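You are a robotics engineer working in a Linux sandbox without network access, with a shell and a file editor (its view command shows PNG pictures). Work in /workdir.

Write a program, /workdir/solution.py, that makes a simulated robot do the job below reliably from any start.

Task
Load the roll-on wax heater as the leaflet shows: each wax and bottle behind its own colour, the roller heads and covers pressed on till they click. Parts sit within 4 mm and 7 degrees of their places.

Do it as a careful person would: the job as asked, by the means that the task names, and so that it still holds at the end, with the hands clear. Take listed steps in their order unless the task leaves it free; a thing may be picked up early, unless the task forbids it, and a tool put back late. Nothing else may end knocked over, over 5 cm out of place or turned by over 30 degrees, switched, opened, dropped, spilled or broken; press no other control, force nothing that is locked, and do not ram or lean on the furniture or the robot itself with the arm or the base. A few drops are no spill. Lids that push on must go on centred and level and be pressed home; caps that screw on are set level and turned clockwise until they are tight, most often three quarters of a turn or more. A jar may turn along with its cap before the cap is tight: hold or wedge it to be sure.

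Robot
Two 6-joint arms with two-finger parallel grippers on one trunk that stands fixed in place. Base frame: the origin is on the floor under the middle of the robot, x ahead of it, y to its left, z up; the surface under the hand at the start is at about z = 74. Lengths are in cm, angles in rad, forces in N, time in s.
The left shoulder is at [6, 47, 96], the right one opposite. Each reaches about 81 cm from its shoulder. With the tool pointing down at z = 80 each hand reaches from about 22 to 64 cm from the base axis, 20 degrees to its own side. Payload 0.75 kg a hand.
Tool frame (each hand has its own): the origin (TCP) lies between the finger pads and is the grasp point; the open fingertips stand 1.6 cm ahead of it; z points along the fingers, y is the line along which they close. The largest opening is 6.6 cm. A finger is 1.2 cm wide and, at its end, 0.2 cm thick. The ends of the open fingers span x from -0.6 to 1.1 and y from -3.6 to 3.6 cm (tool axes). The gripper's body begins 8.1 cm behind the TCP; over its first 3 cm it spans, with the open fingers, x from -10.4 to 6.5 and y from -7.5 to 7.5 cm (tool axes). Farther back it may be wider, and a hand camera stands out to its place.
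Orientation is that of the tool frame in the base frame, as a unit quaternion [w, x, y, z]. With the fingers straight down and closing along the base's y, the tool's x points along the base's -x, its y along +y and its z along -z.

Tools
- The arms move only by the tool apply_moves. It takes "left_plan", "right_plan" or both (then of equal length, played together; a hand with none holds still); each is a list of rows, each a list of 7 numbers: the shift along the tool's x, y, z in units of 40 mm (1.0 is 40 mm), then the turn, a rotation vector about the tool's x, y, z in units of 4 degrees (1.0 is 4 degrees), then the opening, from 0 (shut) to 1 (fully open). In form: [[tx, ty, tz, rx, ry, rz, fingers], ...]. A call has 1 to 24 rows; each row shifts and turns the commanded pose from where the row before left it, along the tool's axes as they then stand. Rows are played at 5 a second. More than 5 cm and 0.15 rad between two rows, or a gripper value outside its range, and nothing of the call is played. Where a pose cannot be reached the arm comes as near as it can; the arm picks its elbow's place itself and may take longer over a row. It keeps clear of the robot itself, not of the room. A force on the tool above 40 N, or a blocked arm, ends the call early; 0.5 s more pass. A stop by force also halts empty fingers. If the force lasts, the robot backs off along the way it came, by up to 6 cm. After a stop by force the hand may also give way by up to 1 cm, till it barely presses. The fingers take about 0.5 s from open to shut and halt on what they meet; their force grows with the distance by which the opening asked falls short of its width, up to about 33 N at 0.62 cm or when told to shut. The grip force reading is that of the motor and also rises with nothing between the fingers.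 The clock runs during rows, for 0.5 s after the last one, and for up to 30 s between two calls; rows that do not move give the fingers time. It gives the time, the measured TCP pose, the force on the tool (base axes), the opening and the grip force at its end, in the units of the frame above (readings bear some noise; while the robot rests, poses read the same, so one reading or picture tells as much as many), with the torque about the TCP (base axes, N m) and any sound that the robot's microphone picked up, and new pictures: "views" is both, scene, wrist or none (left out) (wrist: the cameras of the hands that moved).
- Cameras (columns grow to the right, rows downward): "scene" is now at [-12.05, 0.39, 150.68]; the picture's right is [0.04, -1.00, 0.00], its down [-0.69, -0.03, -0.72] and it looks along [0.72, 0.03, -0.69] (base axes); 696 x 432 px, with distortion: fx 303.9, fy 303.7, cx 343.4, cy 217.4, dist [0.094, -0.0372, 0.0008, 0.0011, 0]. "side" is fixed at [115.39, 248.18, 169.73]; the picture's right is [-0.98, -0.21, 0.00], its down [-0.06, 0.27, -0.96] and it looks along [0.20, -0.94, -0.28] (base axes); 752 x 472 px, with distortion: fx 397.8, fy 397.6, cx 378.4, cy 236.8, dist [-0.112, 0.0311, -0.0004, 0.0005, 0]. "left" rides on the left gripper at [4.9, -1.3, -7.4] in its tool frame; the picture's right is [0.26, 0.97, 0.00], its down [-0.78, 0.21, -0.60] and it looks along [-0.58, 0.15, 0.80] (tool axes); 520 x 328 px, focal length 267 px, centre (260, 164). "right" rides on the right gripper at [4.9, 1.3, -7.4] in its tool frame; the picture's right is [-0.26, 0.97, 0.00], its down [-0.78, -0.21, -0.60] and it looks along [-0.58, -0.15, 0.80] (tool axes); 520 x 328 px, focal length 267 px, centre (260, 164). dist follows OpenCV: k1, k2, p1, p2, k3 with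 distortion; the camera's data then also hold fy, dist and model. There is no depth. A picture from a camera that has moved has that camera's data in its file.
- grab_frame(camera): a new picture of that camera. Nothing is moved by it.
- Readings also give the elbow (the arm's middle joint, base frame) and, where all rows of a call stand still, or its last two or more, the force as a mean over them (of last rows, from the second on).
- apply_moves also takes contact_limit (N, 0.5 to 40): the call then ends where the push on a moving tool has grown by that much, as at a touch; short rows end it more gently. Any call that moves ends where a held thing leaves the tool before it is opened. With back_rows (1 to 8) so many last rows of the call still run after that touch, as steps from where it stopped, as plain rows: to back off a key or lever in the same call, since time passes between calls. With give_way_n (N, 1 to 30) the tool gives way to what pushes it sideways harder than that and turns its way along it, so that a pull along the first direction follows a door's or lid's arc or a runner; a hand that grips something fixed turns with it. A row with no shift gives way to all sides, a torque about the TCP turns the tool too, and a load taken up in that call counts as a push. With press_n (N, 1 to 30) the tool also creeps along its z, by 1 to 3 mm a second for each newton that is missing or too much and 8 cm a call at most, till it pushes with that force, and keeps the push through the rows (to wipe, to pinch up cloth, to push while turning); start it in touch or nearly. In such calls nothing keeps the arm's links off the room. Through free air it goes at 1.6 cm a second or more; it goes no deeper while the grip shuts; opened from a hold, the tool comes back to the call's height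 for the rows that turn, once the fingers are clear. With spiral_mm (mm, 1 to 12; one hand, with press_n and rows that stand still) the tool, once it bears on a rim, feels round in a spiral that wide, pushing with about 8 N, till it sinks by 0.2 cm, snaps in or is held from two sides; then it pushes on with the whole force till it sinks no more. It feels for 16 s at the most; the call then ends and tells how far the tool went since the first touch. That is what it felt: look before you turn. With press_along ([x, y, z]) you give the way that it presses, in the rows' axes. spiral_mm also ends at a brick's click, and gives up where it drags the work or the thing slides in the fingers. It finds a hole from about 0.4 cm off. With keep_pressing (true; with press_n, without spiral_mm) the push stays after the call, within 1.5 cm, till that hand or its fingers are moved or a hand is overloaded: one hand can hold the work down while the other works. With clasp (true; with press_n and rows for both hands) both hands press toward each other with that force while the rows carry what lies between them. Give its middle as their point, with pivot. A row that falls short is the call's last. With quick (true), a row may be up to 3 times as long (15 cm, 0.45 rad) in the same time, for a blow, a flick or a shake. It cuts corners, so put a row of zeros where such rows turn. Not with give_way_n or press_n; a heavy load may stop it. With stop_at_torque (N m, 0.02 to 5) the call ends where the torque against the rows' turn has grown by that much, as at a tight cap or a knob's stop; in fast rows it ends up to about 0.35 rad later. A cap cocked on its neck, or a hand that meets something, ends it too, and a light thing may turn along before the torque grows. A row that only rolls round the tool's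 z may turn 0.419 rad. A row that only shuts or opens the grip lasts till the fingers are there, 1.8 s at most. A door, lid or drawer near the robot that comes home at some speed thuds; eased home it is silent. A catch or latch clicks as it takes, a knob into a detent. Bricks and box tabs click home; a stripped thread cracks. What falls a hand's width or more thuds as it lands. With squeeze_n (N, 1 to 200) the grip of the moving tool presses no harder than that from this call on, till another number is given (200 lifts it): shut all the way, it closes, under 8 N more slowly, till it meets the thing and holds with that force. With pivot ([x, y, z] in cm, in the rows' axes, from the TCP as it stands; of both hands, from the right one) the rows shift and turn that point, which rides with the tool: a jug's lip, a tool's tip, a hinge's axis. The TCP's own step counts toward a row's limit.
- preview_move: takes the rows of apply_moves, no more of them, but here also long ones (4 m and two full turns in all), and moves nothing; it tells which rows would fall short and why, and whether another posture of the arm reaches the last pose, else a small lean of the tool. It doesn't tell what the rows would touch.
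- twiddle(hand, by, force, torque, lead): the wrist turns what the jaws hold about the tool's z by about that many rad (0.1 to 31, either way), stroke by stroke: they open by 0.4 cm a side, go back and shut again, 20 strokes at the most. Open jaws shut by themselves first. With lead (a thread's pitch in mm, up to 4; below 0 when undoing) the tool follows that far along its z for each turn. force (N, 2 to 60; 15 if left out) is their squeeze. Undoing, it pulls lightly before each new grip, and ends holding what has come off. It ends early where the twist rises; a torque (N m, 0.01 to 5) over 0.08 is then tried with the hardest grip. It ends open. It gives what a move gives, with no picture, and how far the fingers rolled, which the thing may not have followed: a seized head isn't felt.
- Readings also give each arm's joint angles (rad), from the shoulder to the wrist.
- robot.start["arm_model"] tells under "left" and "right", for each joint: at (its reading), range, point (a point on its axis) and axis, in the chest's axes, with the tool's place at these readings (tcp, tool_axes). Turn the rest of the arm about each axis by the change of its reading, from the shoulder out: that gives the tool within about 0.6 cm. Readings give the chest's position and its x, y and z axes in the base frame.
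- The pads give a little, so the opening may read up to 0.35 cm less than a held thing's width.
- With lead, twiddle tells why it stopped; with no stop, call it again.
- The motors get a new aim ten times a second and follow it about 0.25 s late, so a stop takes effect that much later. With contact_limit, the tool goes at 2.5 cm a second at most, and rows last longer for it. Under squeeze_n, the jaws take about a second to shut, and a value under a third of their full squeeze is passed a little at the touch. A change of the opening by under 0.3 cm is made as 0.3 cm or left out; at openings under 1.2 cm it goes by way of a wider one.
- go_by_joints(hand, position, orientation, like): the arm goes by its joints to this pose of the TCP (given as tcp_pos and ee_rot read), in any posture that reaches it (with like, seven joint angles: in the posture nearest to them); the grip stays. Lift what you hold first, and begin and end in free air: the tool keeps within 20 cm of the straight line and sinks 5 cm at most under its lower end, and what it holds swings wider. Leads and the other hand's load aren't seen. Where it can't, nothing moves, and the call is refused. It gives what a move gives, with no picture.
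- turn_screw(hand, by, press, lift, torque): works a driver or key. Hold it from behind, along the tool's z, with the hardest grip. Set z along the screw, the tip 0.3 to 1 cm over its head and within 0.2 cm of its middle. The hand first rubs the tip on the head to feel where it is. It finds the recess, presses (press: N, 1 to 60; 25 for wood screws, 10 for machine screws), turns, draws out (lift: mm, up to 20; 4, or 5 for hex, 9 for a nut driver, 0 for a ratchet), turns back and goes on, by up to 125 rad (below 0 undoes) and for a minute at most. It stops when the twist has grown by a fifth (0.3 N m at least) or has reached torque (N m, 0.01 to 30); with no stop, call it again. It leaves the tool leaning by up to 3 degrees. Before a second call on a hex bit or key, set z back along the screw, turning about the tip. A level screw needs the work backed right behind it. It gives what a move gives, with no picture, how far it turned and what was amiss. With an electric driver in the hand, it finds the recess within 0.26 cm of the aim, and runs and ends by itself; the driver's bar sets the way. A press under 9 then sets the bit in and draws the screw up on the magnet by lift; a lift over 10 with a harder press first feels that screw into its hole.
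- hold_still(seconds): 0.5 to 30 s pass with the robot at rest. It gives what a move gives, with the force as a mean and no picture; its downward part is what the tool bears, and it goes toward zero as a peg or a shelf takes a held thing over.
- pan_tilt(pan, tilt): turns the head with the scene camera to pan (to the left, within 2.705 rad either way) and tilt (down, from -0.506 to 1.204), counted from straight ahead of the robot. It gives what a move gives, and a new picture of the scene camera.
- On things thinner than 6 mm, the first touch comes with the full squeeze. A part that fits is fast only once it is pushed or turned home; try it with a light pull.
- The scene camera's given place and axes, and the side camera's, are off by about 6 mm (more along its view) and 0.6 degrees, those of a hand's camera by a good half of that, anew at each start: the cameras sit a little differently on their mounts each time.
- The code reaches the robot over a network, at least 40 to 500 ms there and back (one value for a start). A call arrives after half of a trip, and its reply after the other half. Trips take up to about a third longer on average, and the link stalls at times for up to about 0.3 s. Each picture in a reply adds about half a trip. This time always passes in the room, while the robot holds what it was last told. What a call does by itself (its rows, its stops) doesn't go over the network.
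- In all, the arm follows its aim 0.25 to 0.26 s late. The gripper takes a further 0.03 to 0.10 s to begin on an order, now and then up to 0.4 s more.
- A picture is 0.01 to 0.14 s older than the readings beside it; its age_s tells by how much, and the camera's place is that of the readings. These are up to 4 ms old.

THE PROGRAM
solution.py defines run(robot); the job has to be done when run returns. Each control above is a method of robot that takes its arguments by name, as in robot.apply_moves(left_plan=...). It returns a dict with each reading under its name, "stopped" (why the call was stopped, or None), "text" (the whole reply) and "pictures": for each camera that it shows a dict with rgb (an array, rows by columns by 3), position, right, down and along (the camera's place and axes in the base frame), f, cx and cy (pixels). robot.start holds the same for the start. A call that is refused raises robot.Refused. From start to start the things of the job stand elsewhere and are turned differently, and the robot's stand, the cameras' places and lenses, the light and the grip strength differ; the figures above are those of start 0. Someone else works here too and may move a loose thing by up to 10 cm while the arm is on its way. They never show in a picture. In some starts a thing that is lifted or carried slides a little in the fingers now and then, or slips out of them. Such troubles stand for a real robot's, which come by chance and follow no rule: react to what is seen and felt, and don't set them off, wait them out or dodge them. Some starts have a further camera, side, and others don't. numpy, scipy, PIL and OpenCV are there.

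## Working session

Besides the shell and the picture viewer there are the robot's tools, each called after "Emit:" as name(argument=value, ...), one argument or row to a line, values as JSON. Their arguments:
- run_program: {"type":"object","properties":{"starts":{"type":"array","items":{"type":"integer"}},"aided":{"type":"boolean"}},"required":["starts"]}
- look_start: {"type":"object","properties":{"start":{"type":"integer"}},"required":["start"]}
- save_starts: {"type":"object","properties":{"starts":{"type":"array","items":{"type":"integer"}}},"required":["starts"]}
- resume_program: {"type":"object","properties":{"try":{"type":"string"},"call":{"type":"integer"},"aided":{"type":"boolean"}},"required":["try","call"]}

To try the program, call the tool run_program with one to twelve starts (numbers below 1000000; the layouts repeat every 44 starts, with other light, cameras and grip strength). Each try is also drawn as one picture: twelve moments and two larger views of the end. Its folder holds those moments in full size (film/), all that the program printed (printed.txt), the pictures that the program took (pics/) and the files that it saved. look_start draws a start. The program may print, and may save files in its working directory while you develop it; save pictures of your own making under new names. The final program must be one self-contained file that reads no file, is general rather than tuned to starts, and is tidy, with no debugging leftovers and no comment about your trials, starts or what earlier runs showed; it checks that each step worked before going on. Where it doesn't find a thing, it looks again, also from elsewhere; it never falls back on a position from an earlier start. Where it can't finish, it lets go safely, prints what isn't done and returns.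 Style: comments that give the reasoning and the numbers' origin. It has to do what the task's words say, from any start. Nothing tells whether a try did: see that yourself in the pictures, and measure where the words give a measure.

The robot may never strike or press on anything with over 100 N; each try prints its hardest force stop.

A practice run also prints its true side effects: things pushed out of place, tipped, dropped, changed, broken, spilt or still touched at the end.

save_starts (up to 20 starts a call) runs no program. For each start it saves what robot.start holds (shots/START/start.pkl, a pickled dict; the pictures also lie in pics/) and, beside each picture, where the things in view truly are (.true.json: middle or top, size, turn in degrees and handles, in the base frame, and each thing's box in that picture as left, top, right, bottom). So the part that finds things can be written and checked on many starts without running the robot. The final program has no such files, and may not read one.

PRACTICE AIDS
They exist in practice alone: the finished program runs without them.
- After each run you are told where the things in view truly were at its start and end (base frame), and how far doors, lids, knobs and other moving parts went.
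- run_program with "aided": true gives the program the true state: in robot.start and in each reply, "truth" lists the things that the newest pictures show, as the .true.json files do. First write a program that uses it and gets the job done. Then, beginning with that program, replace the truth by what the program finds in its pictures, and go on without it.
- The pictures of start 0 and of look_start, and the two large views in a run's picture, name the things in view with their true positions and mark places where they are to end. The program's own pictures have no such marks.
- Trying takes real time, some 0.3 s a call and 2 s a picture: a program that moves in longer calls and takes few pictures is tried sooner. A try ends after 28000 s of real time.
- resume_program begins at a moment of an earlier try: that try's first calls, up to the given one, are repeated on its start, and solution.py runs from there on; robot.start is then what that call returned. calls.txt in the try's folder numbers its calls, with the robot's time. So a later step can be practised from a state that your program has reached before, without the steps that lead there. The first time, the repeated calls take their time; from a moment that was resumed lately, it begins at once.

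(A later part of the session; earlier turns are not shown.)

```bash
cd /workdir && wc -l src/*.py tmp/dbg.py tmp/x5.py && cat build.sh && cat src/i_load.py
```

```text
   72 src/a_geom.py
  141 src/b_parts.py
  133 src/b_shapes.py
   80 src/c_seek.py
  344 src/c_view.py
  185 src/d_arm.py
   52 src/e_eye.py
  117 src/f_table.py
  105 src/g_survey.py
  105 src/h_dock.py
  207 src/i_load.py
  105 tmp/dbg.py
    2 tmp/x5.py
 1648 total
#!/bin/bash
# usage: build.sh extra files...
cd /workdir; cat src/a_geom.py src/b_shapes.py src/b_parts.py src/c_view.py src/c_seek.py src/[d-i]_*.py "$@" > solution.py; python3 -m py_compile solution.py


class Loader(Docker):
    """Takes the parts from the trays and puts them in their seats."""
    TILTS = (0, -10, 10, -18, 18, -25, 25, -32, 32)

    def setting(self, hand, seat, hold):
        """How to turn a part that is held like this on its seat: (cost, its pose there), or None."""
        place, options = self.place_of(seat), []
        for yaw in seat.kind.yaws:
            pose = place * standing(0, 0, 0, yaw)
            tool = pose * hold.inverse()
            # The readings' error in that posture may not be known yet: 6 degrees move the wrist 2 cm.
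            if all(hand.reaches(tool.shifted(height * EZ), 12) for height in (0, seat.kind.entry + 3)):
                beside = [body for body in self.loaded if not (seat.below and body is seat.below.part)]
                room = gap(hand.bodies(tool, WIDEST)[:2], [*beside, self.PLINTH], 2.0)
                if room > 0.5:
                    # The gripper's long side is best turned away from the other hand, which watches.
                    options.append((8 * (2 - room) + 2 * abs(hand.joints(tool)[5]) + 2 * hand.side * tool.R[1, 0], pose))
        return min(options, key=lambda o: o[0], default=None)

    def plan(self, seat, part, hands, yaws=None):
        """The plainest grip that a hand can take on the part and bring to the seat.

        A tilt about the line of closing brings the wrist nearer at no cost. A tip across that
        line tips the part as the fingers shut, so it is kept for what is out of reach otherwise."""
        kind, options, best = seat.kind, [], (np.inf, None)
        tips = [0] if kind.shape.round else [0, -6, 6, -12, 12, -17, 17, -22, 22, -27, 27]
        for hand, yaw, tilt, tip in itertools.product(hands, yaws or kind.yaws, self.TILTS, tips):
            tool = part.pose * kind.grip(yaw, tilt, tip)
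            if hand.reaches(tool, 5):
                options.append((abs(tilt) + 1.5 * abs(tip) + 2 * abs(hand.joints(tool)[5]), hand, yaw, tilt, tip, tool))
        for cost, hand, yaw, tilt, tip, tool in sorted(options, key=lambda o: o[0]):
            if cost > best[0]:
                break
            room = min(gap(hand.bodies(tool.shifted(-back * tool.R[:, 2]), WIDEST), self.things(part), 1.0)
                       for back in (0, 3))
            setting = room > 0.3 and self.setting(hand, seat, kind.grip(yaw, tilt).inverse())
            if setting and cost + setting[0] + 30 * (1 - room) < best[0]:
                best = (cost + setting[0] + 30 * (1 - room), (hand, yaw, tilt, tip))
        return best[1]

    def take(self, seat):
        """Picks up a part for this seat. Gives the hand that holds it, or None if it has to look anew."""
        kind = seat.kind
        parts = sorted((body for body in self.loose if body.shape is kind.shape), key=lambda b: b.pose.p[0])
        part, plan = next(((p, plan) for p in parts for plan in [self.plan(seat, p, self.hands)] if plan), (None, None))
        if plan is None:
            raise Trouble(f"no {kind.name} is within reach")
        hand, yaw, tilt, tip = plan
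        tool = part.pose * kind.grip(yaw, tilt, tip)
        # The first look is from above all loose things, in case one of them has been moved.
        above = hand.pulled_in(tool.shifted(-(TRAY + 14.5 - tool.p[2]) / abs(tool.R[2, 2]) * tool.R[:, 2]))
        if not self.confirm(hand, self.travel(hand, self.raised(hand, above, 2.5), views="wrist"), part):
            raise Trouble(f"the {kind.name} is no longer where it was")
        for _ in range(4):
            plan = self.plan(seat, part, [hand], [yaw])
            if plan is None:
                raise Trouble(f"the {kind.name} is out of reach")
            _, yaw, tilt, tip = plan
            tool = part.pose * kind.grip(yaw, tilt, tip)
            # The second is from where the fingertips are 1 cm above its top.
            back = (kind.shape.size[2] - kind.tips + 1) / abs(tool.R[2, 2]) * -tool.R[:, 2]
            if not self.confirm(hand, hand.settle(tool.shifted(back), tool.R[:, 2], views="wrist"), part):
                raise Trouble(f"the {kind.name} is no longer where it was")
            tool = part.pose * kind.grip(yaw, tilt, tip)
            miss = tool.shifted(back).twist_from(hand.pose)
            if np.linalg.norm(miss[3:]) < 0.7 and np.linalg.norm(miss[:3]) < np.radians(3) and hand.reaches(tool, -2):
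                break
        else:
            raise Trouble(f"the hand did not come to rest over the {kind.name}")
        hand.go(tool.shifted(0.7 * back), tool, stride=1.0)
        hand.hold = kind.grip(yaw, tilt).inverse()
        if tip:
            # Shutting lightly, the hand follows the part's top as it tips about its foot.
            lift = kind.thickness / 2 * abs(np.sin(np.radians(tip))) + 0.1
            hand.fingers = 0
            hand.go(Pose(part.pose.p + lift * EZ - tool.R @ hand.hold.p, tool.R), stride=0.5, squeeze_n=4)
        hand.grip(0, squeeze_n=kind.squeeze)
        self.loose.remove(part)
        hand.held = part
        self.check_grip(hand, kind)
        hand.go(self.raised(hand, hand.pose, 2.5), stride=1.5)
        self.check_grip(hand, kind)
        return hand

    def check_grip(self, hand, kind):
        # The pads give by up to 0.35 cm.
        if not -0.5 < hand.width - kind.thickness < 0.25:
            raise Trouble(f"the {kind.name} is not in the fingers (opening {hand.width:.1f} cm)")

    def posts(self, watcher, target, obstacles):
        """Poses for the watching hand on either side of the row, 90 degrees apart as seen from the target."""
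        posts, labels = [], self.dock.pose.carry([(0, -4.6, PLATE)])
        for side in (1, -1):
            options = []
            for off, elevation, distance, below in itertools.product((45, 35, 55, 25), (28, 36, 46), (24, 28), (16, 6)):
                pose = watcher.aimed(target, -watcher.side * (90 + side * off), elevation, distance, below)
                if watcher.reaches(pose, 6) and in_sight(pose.carry(watcher.mount.p), labels, None, [self.PLINTH]).all():
                    options.append((abs(off - 45) + elevation + 3 * distance - below / 2, pose))
            for _, pose in sorted(options, key=lambda o: o[0]):
                if self.room(watcher, pose, obstacles) > 2.8:
                    posts.append(pose)
                    break
        if not posts:
            raise Trouble("there is no place to watch from")
        return sorted(posts, key=lambda pose: np.linalg.norm(pose.p - watcher.pose.p))

    def watch(self, watcher, hand, reply=None):
        """The watching hand's picture, set right by the dock and its load."""
        view = watcher.view(reply)
        if lock(view, self.loaded, [*hand.bodies(), *self.loose, self.PLINTH], reach=3.0) < 0.38:
            raise Trouble("the dock is not where it was")
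        watcher.learn(view)
        return view

    def measure(self, views, part, screens):
        """Fits a part at the dock, and what is already on it, to the watcher's pictures."""
        screens = [*screens, *self.loose, self.PLINTH]
        others = [body for body in self.loaded if body is not part]
        for view in views:
            trial = copy.copy(view)
            trial.prior = view.frame
            lock(trial, [part], [*others, *screens], reach=1.5, rolls=(0, -3, 3))
            part.pose = view.frame * trial.frame.inverse() * part.pose
        fit(views, [part, *others], screens, (2.5, 1.6, 1.0, 0.8))
        return part.support

    def sight(self, hand, views):
        """Measures the held part, and so how it truly sits under the hand. Gives the surprise.

        One picture tells little along its line of sight; there the last measurement holds."""
        part = hand.held
        part.pose = part.prior = hand.pose * hand.hold
        part.spread = sigmas(3, 3, 0.6, 0.5) if len(views) > 1 else sigmas(0.7, 0.7, 0.08, 0.08)
        if self.measure(views, part, hand.bodies()[:2]) < 0.4:
            raise Trouble("the held part is not to be seen")
        hand.hold = hand.pose.inverse() * part.pose
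        return part.pose.twist_from(part.prior)

    def both_sides(self, watcher, hand, posts, target):
        """A picture from each post, beginning with the one that the watcher stands at."""
        views = [self.watch(watcher, hand)]
        if len(posts) > 1:
            posts.reverse()
            # The straight way would cut in toward the working hand, so the watcher swings round.
            middle = watcher.aimed(target, -90 * watcher.side, 42, 29, 16)
            self.travel(watcher, self.raised(watcher, middle, 3, unit(middle.p - target), hand.bodies()))
            views.append(self.watch(watcher, hand, self.travel(watcher, posts[0], views="wrist")))
        return views

    def put(self, hand, seat):
        kind, watcher, part = seat.kind, self.other(hand), hand.held
        setting = self.setting(hand, seat, hand.hold)
        if setting is None:
            raise Trouble(f"the {kind.name} cannot be brought to its seat in this grip")
        way_round = self.place_of(seat).inverse() * setting[1]

        def goal(height):
            return (self.place_of(seat) * way_round).shifted(height * EZ)

        def tool(height):
            return goal(height) * hand.hold.inverse()

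        first = self.raised(hand, tool(kind.entry + 1), 2.0)
        target = goal(kind.entry + 1).p
        posts = self.posts(watcher, target, hand.bodies(tool(0), WIDEST) + hand.bodies(first))
        self.travel(watcher, posts[0])
        self.travel(hand, first)
        self.sight(hand, self.both_sides(watcher, hand, posts, target))
        hand.go(hand.pulled_in(tool(part.pose.p[2] - goal(0).p[2])), tool(kind.entry + 1.2), stride=1.5)
        hover, doubtful = kind.entry + 0.5, False
        for _ in range(8):
            hand.settle(tool(hover), -EZ, 1 if hand.trimmed else 2)
            views = self.both_sides(watcher, hand, posts, target) if doubtful else [self.watch(watcher, hand)]
            surprise = self.sight(hand, views)
            doubtful = np.linalg.norm(surprise[3:]) > 0.25 or np.linalg.norm(surprise[:3]) > np.radians(1.5)
            if doubtful:
                continue
            depth = max(kind.entry - 0.7, 0)
            hand.go(*hand.run_up(tool(hover), -EZ), tool(depth), stride=0.5)
            self.sight(hand, [self.watch(watcher, hand)])
            if part.pose.p[2] - goal(kind.entry).p[2] < -0.25:
                break
            hand.go(tool(hover), stride=0.5)
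            doubtful = True
        else:
            raise Trouble(f"the {kind.name} does not go in")
        hand.go(tool(0), stride=0.6)
        for push in ((6, 10, 14, 18, 22, 26) if kind.clicks else (4,)):
            reply = hand.go(tool(0), push=-push * EZ)
            self.sight(hand, [self.watch(watcher, hand)])
            if "click" in reply["text"]:
                break
        hand.go(tool(0))
        hand.grip(WIDEST)
        hand.held, seat.part = None, part
        hand.go(self.raised(hand, hand.pose, 2.5), stride=1.5)
        part.prior, part.spread = goal(0), sigmas(1, 2, 0.3, 0.4)
        self.measure(self.both_sides(watcher, hand, posts, target), part, hand.bodies())
        self.placed(seat, goal(0))

    def placed(self, seat, goal):
        part = seat.part
        part.pose = part.prior = standing(*part.pose.p[:2], goal.p[2], part.pose.yaw)
        part.spread = sigmas(0.2, 0.7, 0.04, 0.03)
        seat.done = True
```

```bash
cd /workdir && cat tmp/dbg.py && cat tmp/spy.py && cat tmp/res.py && cut -c1-300 tmp/x5.py
```

```text
import time
LOG=open('debug.txt','w')
def say(*a): print(*a,file=LOG,flush=True)
def f2(v): return '['+' '.join('%.2f'%x for x in np.ravel(v))+']'
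def tw(t): return 'r'+f2(np.degrees(t[:3]))+' p'+f2(t[3:])
def truth_rel(W,part,goalp=None):
    T=W.robot.truth
    if not T: return ''
    d=[t for t in T if 'dock' in t['name']]
    c=[t for t in T if shape_of(t['name']) and np.allclose(shape_of(t['name']).size,part.shape.size)]
    if not d or not c: return ''
    t=min(c,key=lambda t:np.linalg.norm(t['centre']-part.middle)); D=standing(*d[0]['centre'][:2],TABLE,d[0]['yaw'])
    return 'true mid %s yaw %.0f tilt %.0f'%(f2(D.inverse().carry(t['centre'])),wrap(t['yaw']-d[0]['yaw'],180),t['tilt'])
def rel(W,b):
    P=W.dock.pose.inverse()*b.pose
    return 'mid %s foot %s yaw %.1f lean %.1f sup %.2f/%d'%(f2(P.carry((0,0,b.shape.size[2]/2))),f2(P.p),wrap(P.yaw,180),P.lean,b.support,b.shown)
def overlay(view,bodies,screens,sc=2):
    im=cv2.resize((255*(view.rgb[:,:,::-1]/255.)**.8).astype('u1'),None,fx=sc,fy=sc,interpolation=cv2.INTER_CUBIC)
    for b in bodies:
        t=Trace(view,b,[*bodies,*screens])
        if not len(t): continue
        t.search(3); w=t.misfit(.7)[2]
        for p,a,k in zip(t.pixels,t.along,w):
            p=(p+.5)*sc-.5
            cv2.line(im,tuple(((p-a*1.5)*8).astype(int)),tuple(((p+a*1.5)*8).astype(int)),(0,255,255) if k>.5 else (0,0,255),1,cv2.LINE_AA,3)
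    return im[::-1,::-1]
def wrapm(cls,name):
    def deco(f):
        old=getattr(cls,name); setattr(cls,name,lambda *a,**k:f(old,*a,**k)); return f
    return deco
@wrapm(Loader,'measure')
def _(old,W,views,part,screens,*a,**k):
    if SINGLE and len(views)>1:
        for v in views:
            keep=[(b,b.pose) for b in W.loaded]; b=Body(part.shape,part.pose,part.spread); b.prior=part.prior
            if part in W.loaded: continue
            old(W,[copy.copy(v)],b,screens,*a,**k); say('      single',rel(W,b))
            for x,p in keep: x.pose=p
    before=part.pose
    r=old(W,views,part,screens,*a,**k)
    say(f'   #{len(W.robot.log)} v{len(views)}',rel(W,part),truth_rel(W,part),'| chg',tw(part.pose.twist_from(before)))
    bodies=list({id(x):x for x in [part,*W.loaded]}.values())
    cv2.imwrite('m%04d.jpg'%len(W.robot.log),np.hstack([overlay(v,bodies,screens) for v in views]))
    P=lambda p:(p.p,p.R)
    SHOTS.append((len(W.robot.log),[(v.rgb,P(v.frame),P(v.mount),v.focal,v.centre,np.packbits(v.free)) for v in views],[(b.shape.size,b.shape.spots[:1],P(b.pose)) for b in bodies],[(b.shape.size,b.shape.blocks,P(b.pose)) for b in screens]))
    return r
@wrapm(Surveyor,'confirm')
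def _(old,W,hand,reply,part):
    b=part.pose; r=old(W,hand,reply,part); say(f'  #{len(W.robot.log)} confirm',r,tw(part.pose.twist_from(b)),'err',f2(hand.error[0]),f2(np.degrees(rotvec(hand.error[1])))); return r
@wrapm(Loader,'plan')
def _(old,W,seat,part,hands,*a):
    r=old(W,seat,part,hands,*a)
    if len(hands)>1: say('  plan',f2(part.pose.p),r and (r[0].name,*r[1:]))
    return r
@wrapm(Arm,'play')
def _(old,h,*a,**k):
    try: r=old(h,*a,**k)
    except Trouble as e: say(f'  #{len(h.robot.log)} TROUBLE',e,h.robot.last['text'][:300].split('time:')[0]); raise
    extra={k:v for k,v in r.items() if 'sound' in k or 'hear' in k}
    if (VERBOSE and h.held) or extra or 'click' in r['text']: say(f'      #{len(h.robot.log)} {h.name[0]} miss',tw(h.read.twist_from(h.aim)),'F',f2(h.force),'w',h.width,extra or '')
    return r
@wrapm(Surveyor,'find_dock')
def _(old,W):
    old(W); say(f'#{len(W.robot.log)} dock',f2(W.dock.pose.p),'%.1f'%W.dock.pose.yaw,[(t['centre'],t['yaw']) for t in W.robot.truth if 'dock' in t['name']])
SINGLE=False; VERBOSE=True; SHOTS=[]
def snapshot(W):
    P=lambda p:(p.p.tolist(),p.R.tolist())
    idx=lambda b:[i for i,x in enumerate(W.seats) if x.kind.shape is b.shape][0]
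    return dict(model=W.robot.start['arm_model'],dock=P(W.dock.pose),loose=[(idx(b),P(b.pose),W.hands.index(b.finder),float(b.score)) for b in W.loose],
        seats=[(x.part and P(x.part.pose),x.done) for x in W.seats],
        hands=[(P(h.mount),float(h.mount_support),[e.tolist() for e in h.error],[(q.tolist(),[x.tolist() for x in e]) for q,e in h.errors],h.lag.tolist(),P(h.command),P(h.aim)) for h in W.hands])
def restore(robot,S):
    robot.start=dict(robot.start,arm_model=S['model'],pictures=dict(left=None,right=None)); robot.last=robot.start
    cal=Hand.calibrate; Hand.calibrate=lambda h,p:None; W=JOB(robot); Hand.calibrate=cal
    W.dock=Body(dock_shape(),Pose(*S['dock']))
    for i,p,f,sc in S['loose']:
        b=Body(W.seats[i].kind.shape,Pose(*p),W.STANDING); b.finder=W.hands[f]; b.score=sc; W.loose.append(b)
    for x,(p,d) in zip(W.seats,S['seats']):
        if p: x.part=Body(x.kind.shape,Pose(*p),sigmas(0.2,0.7,0.04,0.03))
        x.done=d
    A=np.array
    for h,(m,ms,e,es,lag,c,a) in zip(W.hands,S['hands']):
        h.mount=Pose(*m); h.mount_support=ms; h.error=tuple(map(A,e)); h.errors=[(A(q),tuple(map(A,x))) for q,x in es]; h.lag=A(lag); h.command=Pose(*c); h.aim=Pose(*a)
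    return W
STATE=None; JOB=Loader
def work(robot):
    try:
        if STATE: W=restore(robot,STATE)
        else:
            W=Loader(robot)
            W.find_dock(); W.survey(W.hands); say('survey',[(f2(b.pose.p[:2]),round(float(b.score),2)) for b in W.loose],time.process_time())
            W.slide_dock()
        for seat in W.seats[:NSEATS]:
            if seat.done: continue
            say(f'#{len(robot.log)} SEAT',seat.name,'t',robot.last['time'],'cpu %.0f'%time.process_time())
            open('state_%s.txt'%seat.name.replace(' ','_'),'w').write(repr((robot.last['time'],snapshot(W))))
            W.put(W.take(seat),seat)
        for h in W.hands: W.park(h)
    except Exception as e:
        import traceback; say(traceback.format_exc()); print(repr(e))
    finally:
        pickle.dump(SHOTS,open('shots.pkl','wb'))
NSEATS=14


import pickle
np.set_printoptions(precision=2,suppress=True,linewidth=200)
class Spy:
    def __init__(s,robot): s.r=robot; s.start=robot.start; s.Refused=robot.Refused; s.log=[]; s.tag=''; s.truth=robot.start.get('truth',[])
    def __getattr__(s,n):
        def f(**k):
            r=getattr(s.r,n)(**k); s.log.append(dict(r,tag=s.tag,call=n,args=k)); s.last=r; s.truth=r.get('truth') or s.truth; return r
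        return f
def shape_of(name):
    if 'dock' in name: return dock_shape()
    if 'piece' in name: return piece_shape()
    if 'cartridge' in name: return cartridge_shape(name.split()[0])
    if 'roller' in name: return head_shape()
    if 'cover' in name: return cover_shape()
    if 'bottle' in name: return bottle_shape('blue' if 'clean' in name else 'purple')
def run(robot):
    robot=Spy(robot)
    try: work(robot)
    finally: pickle.dump(robot.log,open('log.pkl','wb'))
# usage: res.py run_dir seat_name [extra lines]  -> writes tmp/x5.py and tells the call to resume from
import sys,re
t,S=eval(open(f'/workdir/runs/{sys.argv[1]}/state_{sys.argv[2]}.txt').read())
open('/workdir/tmp/x5.py','w').write(f'STATE={S!r}\n'+'\n'.join(sys.argv[3:])+'\n')
print([l for l in open(f'/workdir/runs/{sys.argv[1]}/calls.txt') if abs(float(l.split()[1])-t)<.06][-1:],t)
STATE={'model': {'left': {'at': [1.06343, 0.32673, 0.00017, 1.1322, 0.00244, 1.6996, 1.05784], 'range': [[-3.05433, 3.05433], [-1.81514, 1.22173], [0.0, 0.0], [0.03491, 3.10669], [-3.05433, 3.05433], [-1.8326, 2.19911], [-3.05433, 3.05433]], 'point': [[6.0, 47.0, -4.8], [6.0, 47.0, 0.0], [6.0, 47.0,
```

Emit:
resume_program(
  try="010_start0",
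  call=57,
  aided=true,
)

```text
start 0: the program ran to its end; ended at 330 s after 55 calls; force stops 0; side effects: none; picture: runs/011_start0/film.png
truly, at the start (base frame, cm): wax heater dock middle [50.2, -6.1, 75.7], turned 23.0 degrees; wax hand piece middle [48.4, 31.3, 78.7], turned -90.0 degrees; honey wax cartridge middle [58.0, -44.2, 79.7], turned -87.0 degrees; wax hand piece middle [55.3, 31.8, 78.7], turned -87.0 degrees; rose wax cartridge middle [64.9, -44.4, 79.7], turned -91.0 degrees; wax hand piece middle [62.2, 32.2, 78.7], turned -84.0 degrees; aloe wax cartridge middle [51.1, -43.9, 79.7], turned -95.0 degrees; wax cleanser bottle middle [41.5, 31.2, 79.2], turned -96.0 degrees; wax oil bottle middle [44.2, -43.9, 79.2], turned -82.0 degrees; roller head middle [44.6, -32.9, 75.8], turned -97.0 degrees; heater cover middle [42.2, 20.2, 77.4], turned -82.0 degrees; roller head middle [51.5, -33.2, 75.8], turned -91.0 degrees; heater cover middle [49.1, 20.7, 77.4], turned -87.0 degrees; roller head middle [58.4, -33.5, 75.8], turned -85.0 degrees; heater cover middle [56.0, 21.1, 77.4], turned -92.0 degrees; heater tray middle [52.1, 26.4, 74.6], turned -86.0 degrees
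truly, at the end (base frame, cm): wax heater dock middle [27.4, -0.8, 75.7], turned -90.0 degrees; wax hand piece middle [28.2, 7.2, 79.6], turned -90.0 degrees; honey wax cartridge middle [58.0, -44.2, 79.7], turned -87.0 degrees; wax hand piece middle [28.2, -0.7, 79.6], turned 90.0 degrees; rose wax cartridge middle [64.9, -44.4, 79.7], turned -91.0 degrees; wax hand piece middle [28.2, -8.7, 79.6], turned -90.0 degrees; aloe wax cartridge middle [51.1, -43.9, 79.7], turned -95.0 degrees; wax cleanser bottle middle [41.5, 31.2, 79.2], turned -96.0 degrees; wax oil bottle middle [44.2, -43.9, 79.2], turned -82.0 degrees; roller head middle [44.6, -32.9, 75.8], turned -97.0 degrees; heater cover middle [42.2, 20.2, 77.4], turned -82.0 degrees; roller head middle [51.5, -33.2, 75.8], turned -91.0 degrees; heater cover middle [49.1, 20.7, 77.4], turned -87.0 degrees; roller head middle [58.4, -33.5, 75.8], turned -85.0 degrees; heater cover middle [56.0, 21.1, 77.4], turned -92.0 degrees; wax tray middle [54.7, -38.5, 74.6], turned -92.0 degrees
Trouble('the cartridge is out of reach')
```

```bash
cd /workdir && cat src/a_geom.py src/b_shapes.py src/b_parts.py
```

```text
import copy
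import itertools
from collections import Counter
from functools import cached_property, lru_cache

import cv2
import numpy as np
from scipy.spatial.transform import Rotation

# ---------------------------------------------------------------- geometry
# Lengths are cm and angles degrees unless a name or comment says otherwise.
EX, EY, EZ = np.eye(3)


def unit(v):
    return v / np.maximum(np.linalg.norm(v, axis=-1, keepdims=True), 1e-12)


def turn(axis, degrees):
    return Rotation.from_rotvec(np.radians(degrees) * unit(np.asarray(axis, float))).as_matrix()


def rotvec(R):
    return Rotation.from_matrix(R).as_rotvec()


def wrap(degrees, period=360.0):
    return (degrees + period / 2) % period - period / 2


class Pose:
    """A rigid placement: rotation matrix R and position p."""

    def __init__(self, p=(0, 0, 0), R=np.eye(3)):
        self.p, self.R = np.array(p, float), np.array(R, float)

    def __mul__(self, other):
        return Pose(self.p + self.R @ other.p, self.R @ other.R)

    def inverse(self):
        return Pose(-self.R.T @ self.p, self.R.T)

    def carry(self, points):
        return np.asarray(points, float) @ self.R.T + self.p

    def shifted(self, shift):
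        return Pose(self.p + shift, self.R)

    def moved(self, twist):
        """Turned about its own origin by twist[:3] (rad), shifted by twist[3:]; base axes."""
        return Pose(self.p + twist[3:], Rotation.from_rotvec(twist[:3]).as_matrix() @ self.R)

    def twist_from(self, other):
        return np.r_[rotvec(self.R @ other.R.T), self.p - other.p]

    @property
    def yaw(self):
        return np.degrees(np.arctan2(self.R[1, 0], self.R[0, 0]))

    @property
    def lean(self):
        return np.degrees(np.arccos(np.clip(self.R[2, 2], -1, 1)))


def standing(x, y, z, yaw):
    return Pose((x, y, z), turn(EZ, yaw))


def sigmas(lean, yaw, across, height):
    """Standard deviations of a twist from those of lean, yaw (degrees), place and height."""
    return np.r_[np.radians([lean, lean, yaw]), across, across, height]


# ------------------------------------------------------------------ shapes
COLOURS = ("blue", "honey", "rose", "aloe", "purple", "pale", "dull", "lilac")


class Shape:
    """What a thing shows to a camera: its edges, and the convex blocks that hide what is behind.

    The origin is the middle of the foot, x runs along the length and z is up. Each edge sample
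    has a direction and a contrast: +1 where the side given by `side` is the brighter one, -1
    where it is the darker one, 0 where that depends on light and background."""

    def __init__(self, size, clear=False, hand=False, spacing=0.6):
        self.samples, self.blocks, self.rods, self.spots = [], [], [], []
        self.size, self.clear, self.hand, self.spacing = np.array(size, float), clear, hand, spacing
        self.round = size[0] == size[1]

    def line(self, a, b, side=(0, 0, 0), contrast=0, weight=1.0, margin=0.25):
        a, b = np.array(a, float), np.array(b, float)
        length = np.linalg.norm(b - a)
        count = max(1, int(round((length - 2 * margin) / self.spacing)))
        for s in margin + (np.arange(count) + 0.5) / count * (length - 2 * margin):
            self.samples.append(np.r_[a + (b - a) * s / length, (b - a) / length, side, contrast, weight])

    def rectangle(self, size, z, at=(0, 0), **edge):
        corners = [np.array([at[0] + i * size[0] / 2, at[1] + j * size[1] / 2, z])
                   for i, j in ((-1, -1), (1, -1), (1, 1), (-1, 1))]
        for a, b in zip(corners, corners[1:] + corners[:1]):
            self.line(a, b, side=np.cross(EZ, unit(b - a)), **edge)

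    def uprights(self, size, low, high, at=(0, 0), **edge):
        for i in (-1, 1):
            for j in (-1, 1):
                x, y = at[0] + i * size[0] / 2, at[1] + j * size[1] / 2
                self.line((x, y, low), (x, y, high), **edge)

    def circle(self, radius, z, at=(0, 0), contrast=0, weight=1.0):
        for a in np.linspace(0, 2 * np.pi, int(2 * np.pi * radius / self.spacing), endpoint=False):
            out = np.array([np.cos(a), np.sin(a), 0])
            self.samples.append(np.r_[(*at, z) + radius * out, np.cross(EZ, out), -out, contrast, weight])

    def block(self, size, low, high, at=(0, 0)):
        self.blocks.append((at[0], at[1], size[0] / 2, size[1] / 2, low, high, False))

    def rod(self, a, b, radius):
        self.rods.append((np.array(a, float), np.array(b, float), radius))

    def cylinder(self, radius, low, high, at=(0, 0)):
        self.rod((*at, low), (*at, high), radius)
        self.blocks.append((at[0], at[1], radius, radius, low, high, True))

    def paint(self, colour, xs, ys, zs):
        """Marks a grid of points on the surface as having this colour."""
        self.spots += [(x, y, z, COLOURS.index(colour)) for x in xs for y in ys for z in zs]

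    def box(self, size, low, high, at=(0, 0), **edge):
        self.block(size, low, high, at)
        self.rectangle(size, low, at, **edge)
        self.rectangle(size, high, at, **edge)
        self.uprights(size, low, high, at, **edge)

    def walls(self, outer, inner, low, high, at=(0, 0)):
        for s in (-1, 1):
            self.block(((outer[0] - inner[0]) / 2, outer[1]), low, high,
                       (at[0] + s * (outer[0] + inner[0]) / 4, at[1]))
            self.block((outer[0], (outer[1] - inner[1]) / 2), low, high,
                       (at[0], at[1] + s * (outer[1] + inner[1]) / 4))

    def finish(self):
        self.samples = np.array(self.samples, float).reshape(-1, 11)
        self.blocks = np.array(self.blocks, float).reshape(-1, 7)
        self.spots = np.array(self.spots, float).reshape(-1, 4)
        return self

    @cached_property
    def hull(self):
        """Points along the edges of the blocks, at most 1.5 cm apart."""
        points = []
        for x, y, half_x, half_y, low, high, is_round in self.blocks:
            half = np.array([half_x, half_y, (high - low) / 2])
            lattice = np.array(list(itertools.product(*(np.linspace(-1, 1, 2 + int(h / 0.75)) for h in half))))
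            lattice = lattice[(np.abs(lattice) == 1).sum(1) >= 2]
            if is_round:
                lattice[:, :2] = unit(lattice[:, :2])
            points.append(lattice * half + (x, y, (low + high) / 2))
        return np.vstack(points)

    def distance(self, points):
        """From the nearest of these points (own axes) to the nearest block."""
        b = self.blocks
        flat = np.abs(points[:, None, :2] - b[:, :2])
        level = np.where(b[:, 6], np.maximum(np.linalg.norm(flat, axis=2) - b[:, 2], 0),
                         np.linalg.norm(np.maximum(flat - b[:, 2:4], 0), axis=2))
        height = np.maximum(np.maximum(b[:, 4] - points[:, 2:], points[:, 2:] - b[:, 5]), 0)
        return np.hypot(level, height).min()

    def edges(self, eye):
        """The edge samples, with the outlines of round parts as seen from `eye` (own axes)."""
        rows = [self.samples]
        for a, b, radius in self.rods:
            axis = unit(b - a)
            towards = eye - a - axis * (axis @ (eye - a))
            cos = min(radius / max(np.linalg.norm(towards), 1e-6), 1)
            steps = np.arange(0.4, np.linalg.norm(b - a) - 0.3, self.spacing)[:, None]
            for s in (-1, 1):
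                out = cos * unit(towards) + s * np.sqrt(1 - cos ** 2) * np.cross(axis, unit(towards))
                rows.append(np.c_[a + radius * out + steps * axis,
                                  np.tile(np.r_[axis, -out, 0, 1], (len(steps), 1))])
        return np.vstack(rows)

    def hides(self, eye, points):
        """Which points lie behind a block as seen from `eye` (all in own axes).

        The blocks count 0.3 mm smaller, so that a point on a near edge is not hidden by them."""
        hidden = np.zeros(len(points), bool)
        if not len(self.blocks) or not len(points):
            return hidden
        b = self.blocks
        ray = points - eye
        ray = np.where(np.abs(ray) < 1e-9, 1e-9, ray)[:, None]
        low = np.c_[b[:, :2] - b[:, 2:4], b[:, 4]] + 0.03
        high = np.c_[b[:, :2] + b[:, 2:4], b[:, 5]] - 0.03
        t0, t1 = (low - eye) / ray, (high - eye) / ray
        enter, leave = np.minimum(t0, t1).max(2), np.maximum(t0, t1).min(2)
        for k in np.flatnonzero(b[:, 6]):
            d, o = ray[:, 0, :2], eye[:2] - b[k, :2]
            a, mid = (d * d).sum(1), -d @ o
            square = mid ** 2 - a * (o @ o - (b[k, 2] - 0.03) ** 2)
            root = np.sqrt(np.maximum(square, 0))
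            enter[:, k] = np.maximum(enter[:, k], (mid - root) / a)
            leave[:, k] = np.where(square > 0, np.minimum(leave[:, k], (mid + root) / a), -1)
        return ((enter < leave) & (enter < 1) & (leave > 0)).any(1)



# ------------------------------------------------------------------- parts
# All sizes were measured by fitting these models to close pictures from the hand cameras.
TABLE, TRAY = 74.0, 74.4
AREA = np.array([[19, -58, 70], [76, 60, 80]])
WAXES = ("honey", "rose", "aloe")
PLATE, RIM, FLOOR = 1.35, 3.35, 0.6
SOCKETS = {"honey": (-8.0, 0.76), "rose": (0.0, 0.76), "aloe": (8.0, 0.76)}
RINGS = {"blue": (-14.6, 0.76), "purple": (14.6, 0.76)}


def dock_shape():
    s = Shape((34.5, 9.8, RIM))
    s.block((34.2, 9.5), 0, PLATE - 0.1)
    s.rectangle((34.4, 9.7), PLATE - 0.1, contrast=1, weight=0.3, margin=0.8)
    outer, inner, chamfer = (7.57, 4.92), (6.56, 3.97), (6.96, 4.25)
    for colour, at in SOCKETS.items():
        s.walls(outer, inner, PLATE, RIM - 0.25, at)
        s.walls(outer, chamfer, PLATE, RIM, at)
        s.rectangle(outer, PLATE, at, contrast=-1)
        s.rectangle(outer, RIM, at, weight=0.7)
        s.uprights(outer, PLATE, RIM, at, weight=0.7)
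        s.rectangle(inner, PLATE, at, contrast=1)
        s.rectangle(chamfer, RIM, at, weight=0.3)
        s.rectangle((6.57, 2.18), PLATE, (at[0], -3.2), margin=0.4)
        s.paint(colour, at[0] + np.linspace(-2.8, 2.8, 5), (-4.0, -2.4), [PLATE])
    for colour, at in RINGS.items():
        s.cylinder(2.03, PLATE, RIM, at)
        s.circle(2.03, PLATE, at, contrast=-1)
        s.circle(2.03, RIM, at, weight=0.7)
        s.rectangle((3.56, 2.18), PLATE, (at[0], -3.2), margin=0.4)
        s.paint(colour, at[0] + np.array([-1.4, -1.2, 1.2, 1.4]), (-3.8, -2.6), [PLATE])
    return s.finish()


def piece_shape():
    s = Shape((6.4, 3.8, 8.5))
    s.box((6.4, 3.8), 0, 7.8)
    s.box((5.8, 3.16), 7.8, 8.5, weight=0.7)
    s.rectangle((5.5, 2.86), 8.5, weight=0.3)
    for y in (-1.9, 1.9):
        for k in (-1, 1):
            s.line((k * 0.89, y, 4.9), (k * 0.89, y, 5.9), side=(k, 0, 0), contrast=1, margin=0)
    s.paint("purple", (-2.4, 2.4), (-1.9, 1.9), (2.6, 4.8, 7))
    s.paint("purple", (-3.2, 3.2), (-1, 1), (2.6, 4.8, 7))
    return s.finish()


def cartridge_shape(colour):
    s = Shape((5.0, 2.4, 10.6))
    s.box((5.0, 2.4), 0, 9.8)
    s.box((4.2, 1.56), 9.8, 10.42, weight=0.5)
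    s.rectangle((4.09, 1.24), 10.6, weight=0.5)
    s.block((4.09, 1.24), 10.42, 10.6)
    for y in (-1.2, 1.2):
        for k, z in ((-1, 2.6), (1, 7.45)):
            s.line((k * 2.03, y, 2.6), (k * 2.03, y, 7.45), side=(-k, 0, 0), contrast=1)
            s.line((-2.03, y, z), (2.03, y, z), side=(0, 0, -k), contrast=1)
    s.paint(colour, (-1.8, 0, 1.8), (-1.2, 1.2), (0.7, 8, 9.3))
    s.paint(colour, (-2.5, 2.5), (-0.6, 0.6), (1, 5, 9))
    s.paint(colour, (-1.5, 0, 1.5), [0], [10.6])
    return s.finish()


def head_shape():
    s = Shape((5.0, 2.4, 2.8))
    s.box((5.0, 2.4), 0, 1.38)
    s.rod((-2.2, 0, 2.14), (2.2, 0, 2.14), 0.66)
    s.block((4.6, 0.9), 1.38, 2.6)
    for x in (-2.5, 2.5):
        s.block((0.25, 1.38), 1.38, 2.68, (x * 0.95, 0))
        s.line((x, -0.69, 2.68), (x, 0.69, 2.68))
        for y in (-0.69, 0.69):
            s.line((x, y, 1.38), (x, y, 2.68))
    s.paint("pale", (-1.8, 0, 1.8), (-1.2, 1.2), [0.7])
    s.paint("pale", (-1.8, 0, 1.8), [0], [2.7])
    s.paint("dull", (-3.4, 3.4), (-0.8, 0.8), [0.6])
    s.paint("dull", (-1.2, 1.2), (-2.2, 2.2), [0])
    return s.finish()


def cover_shape():
    s = Shape((6.4, 3.8, 5.85), clear=True)
    s.box((6.4, 3.8), 0, 5.85)
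    s.paint("lilac", (-2.4, 0, 2.4), (-1.2, 1.2), [5.85])
    s.paint("lilac", (-2.4, 2.4), (-1.9, 1.9), (1, 4))
    s.paint("lilac", (-3.2, 3.2), [0], (1, 4))
    return s.finish()


def bottle_shape(colour):
    s = Shape((3.2, 3.2, 9.45))
    s.cylinder(1.62, 0, 6.6)
    s.block((2, 2), 6.6, 7.5)
    s.cylinder(1.15, 7.5, 9.4)
    for radius, z in ((1.15, 9.4), (1.15, 7.5), (1.62, 1.4)):
        s.circle(radius, z)
    s.circle(1.52, 0.05, weight=0.5)
    s.paint(colour, (-1.62, 1.62), [0], (2.5, 4, 6))
    s.paint(colour, [0], (-1.62, 1.62), (2.5, 4, 6))
    s.paint("pale", (-0.5, 0.5), (-0.5, 0.5), [9.4])
    return s.finish()


def finger_corners(width, side, z):
    """The section of a finger at the tool's z: it is a wedge that widens toward the hand."""
    back = 1.7 - z
    return [(x, side * (width / 2 + y), z)
            for x in (-0.35 - 0.2 * back, 1.05 + 0.25 * back) for y in (0, 0.25 + 0.22 * back)]


def block_shape(size):
    s = Shape(size)
    s.block(size[:2], 0, size[2])
    return s.finish()


@lru_cache
def gripper_shape(width):
    """The hand as blocks: fingers in steps, their rail, the brackets across it, the motor."""
    s = Shape((21, 15, -20), hand=True)
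    for side in (-1, 1):
        for low, high in ((0.2, 1.7), (-1.5, 0.2), (-3.5, -1.5), (-5.7, -3.5), (-8.1, -5.7)):
            corners = np.array(finger_corners(width, side, low))[:, :2]
            s.block(np.ptp(corners, axis=0), low, high, corners.mean(0))
    s.block((6.4, 15), -11.1, -8.1)
    s.block((16.9, 5.4), -12.5, -8.1, (-1.95, 0))
    s.block((7.5, 7.5), -20, -11.1)
    return s.finish()


def finger_outline():
    """The edges of the open fingers as their own camera sees them against a lighter ground."""
    s = Shape((0, 0, 0), spacing=0.25)
    for k in (-1, 1):
        near, far = (0.96, k * 3.22, 1.41), (-0.23, k * 3.33, 1.71)
        s.line(near, far, side=(0, k, 0), contrast=-1, margin=0.1)
        s.line(far, (-1.09, k * 3.33, -3.5), side=(0, k, 0), contrast=-1, margin=0.1)
        s.line(near, (2.31, k * 4.67, -3.95), side=(-1, 0, 0), contrast=-1, margin=0.1)
    return s.finish()
```

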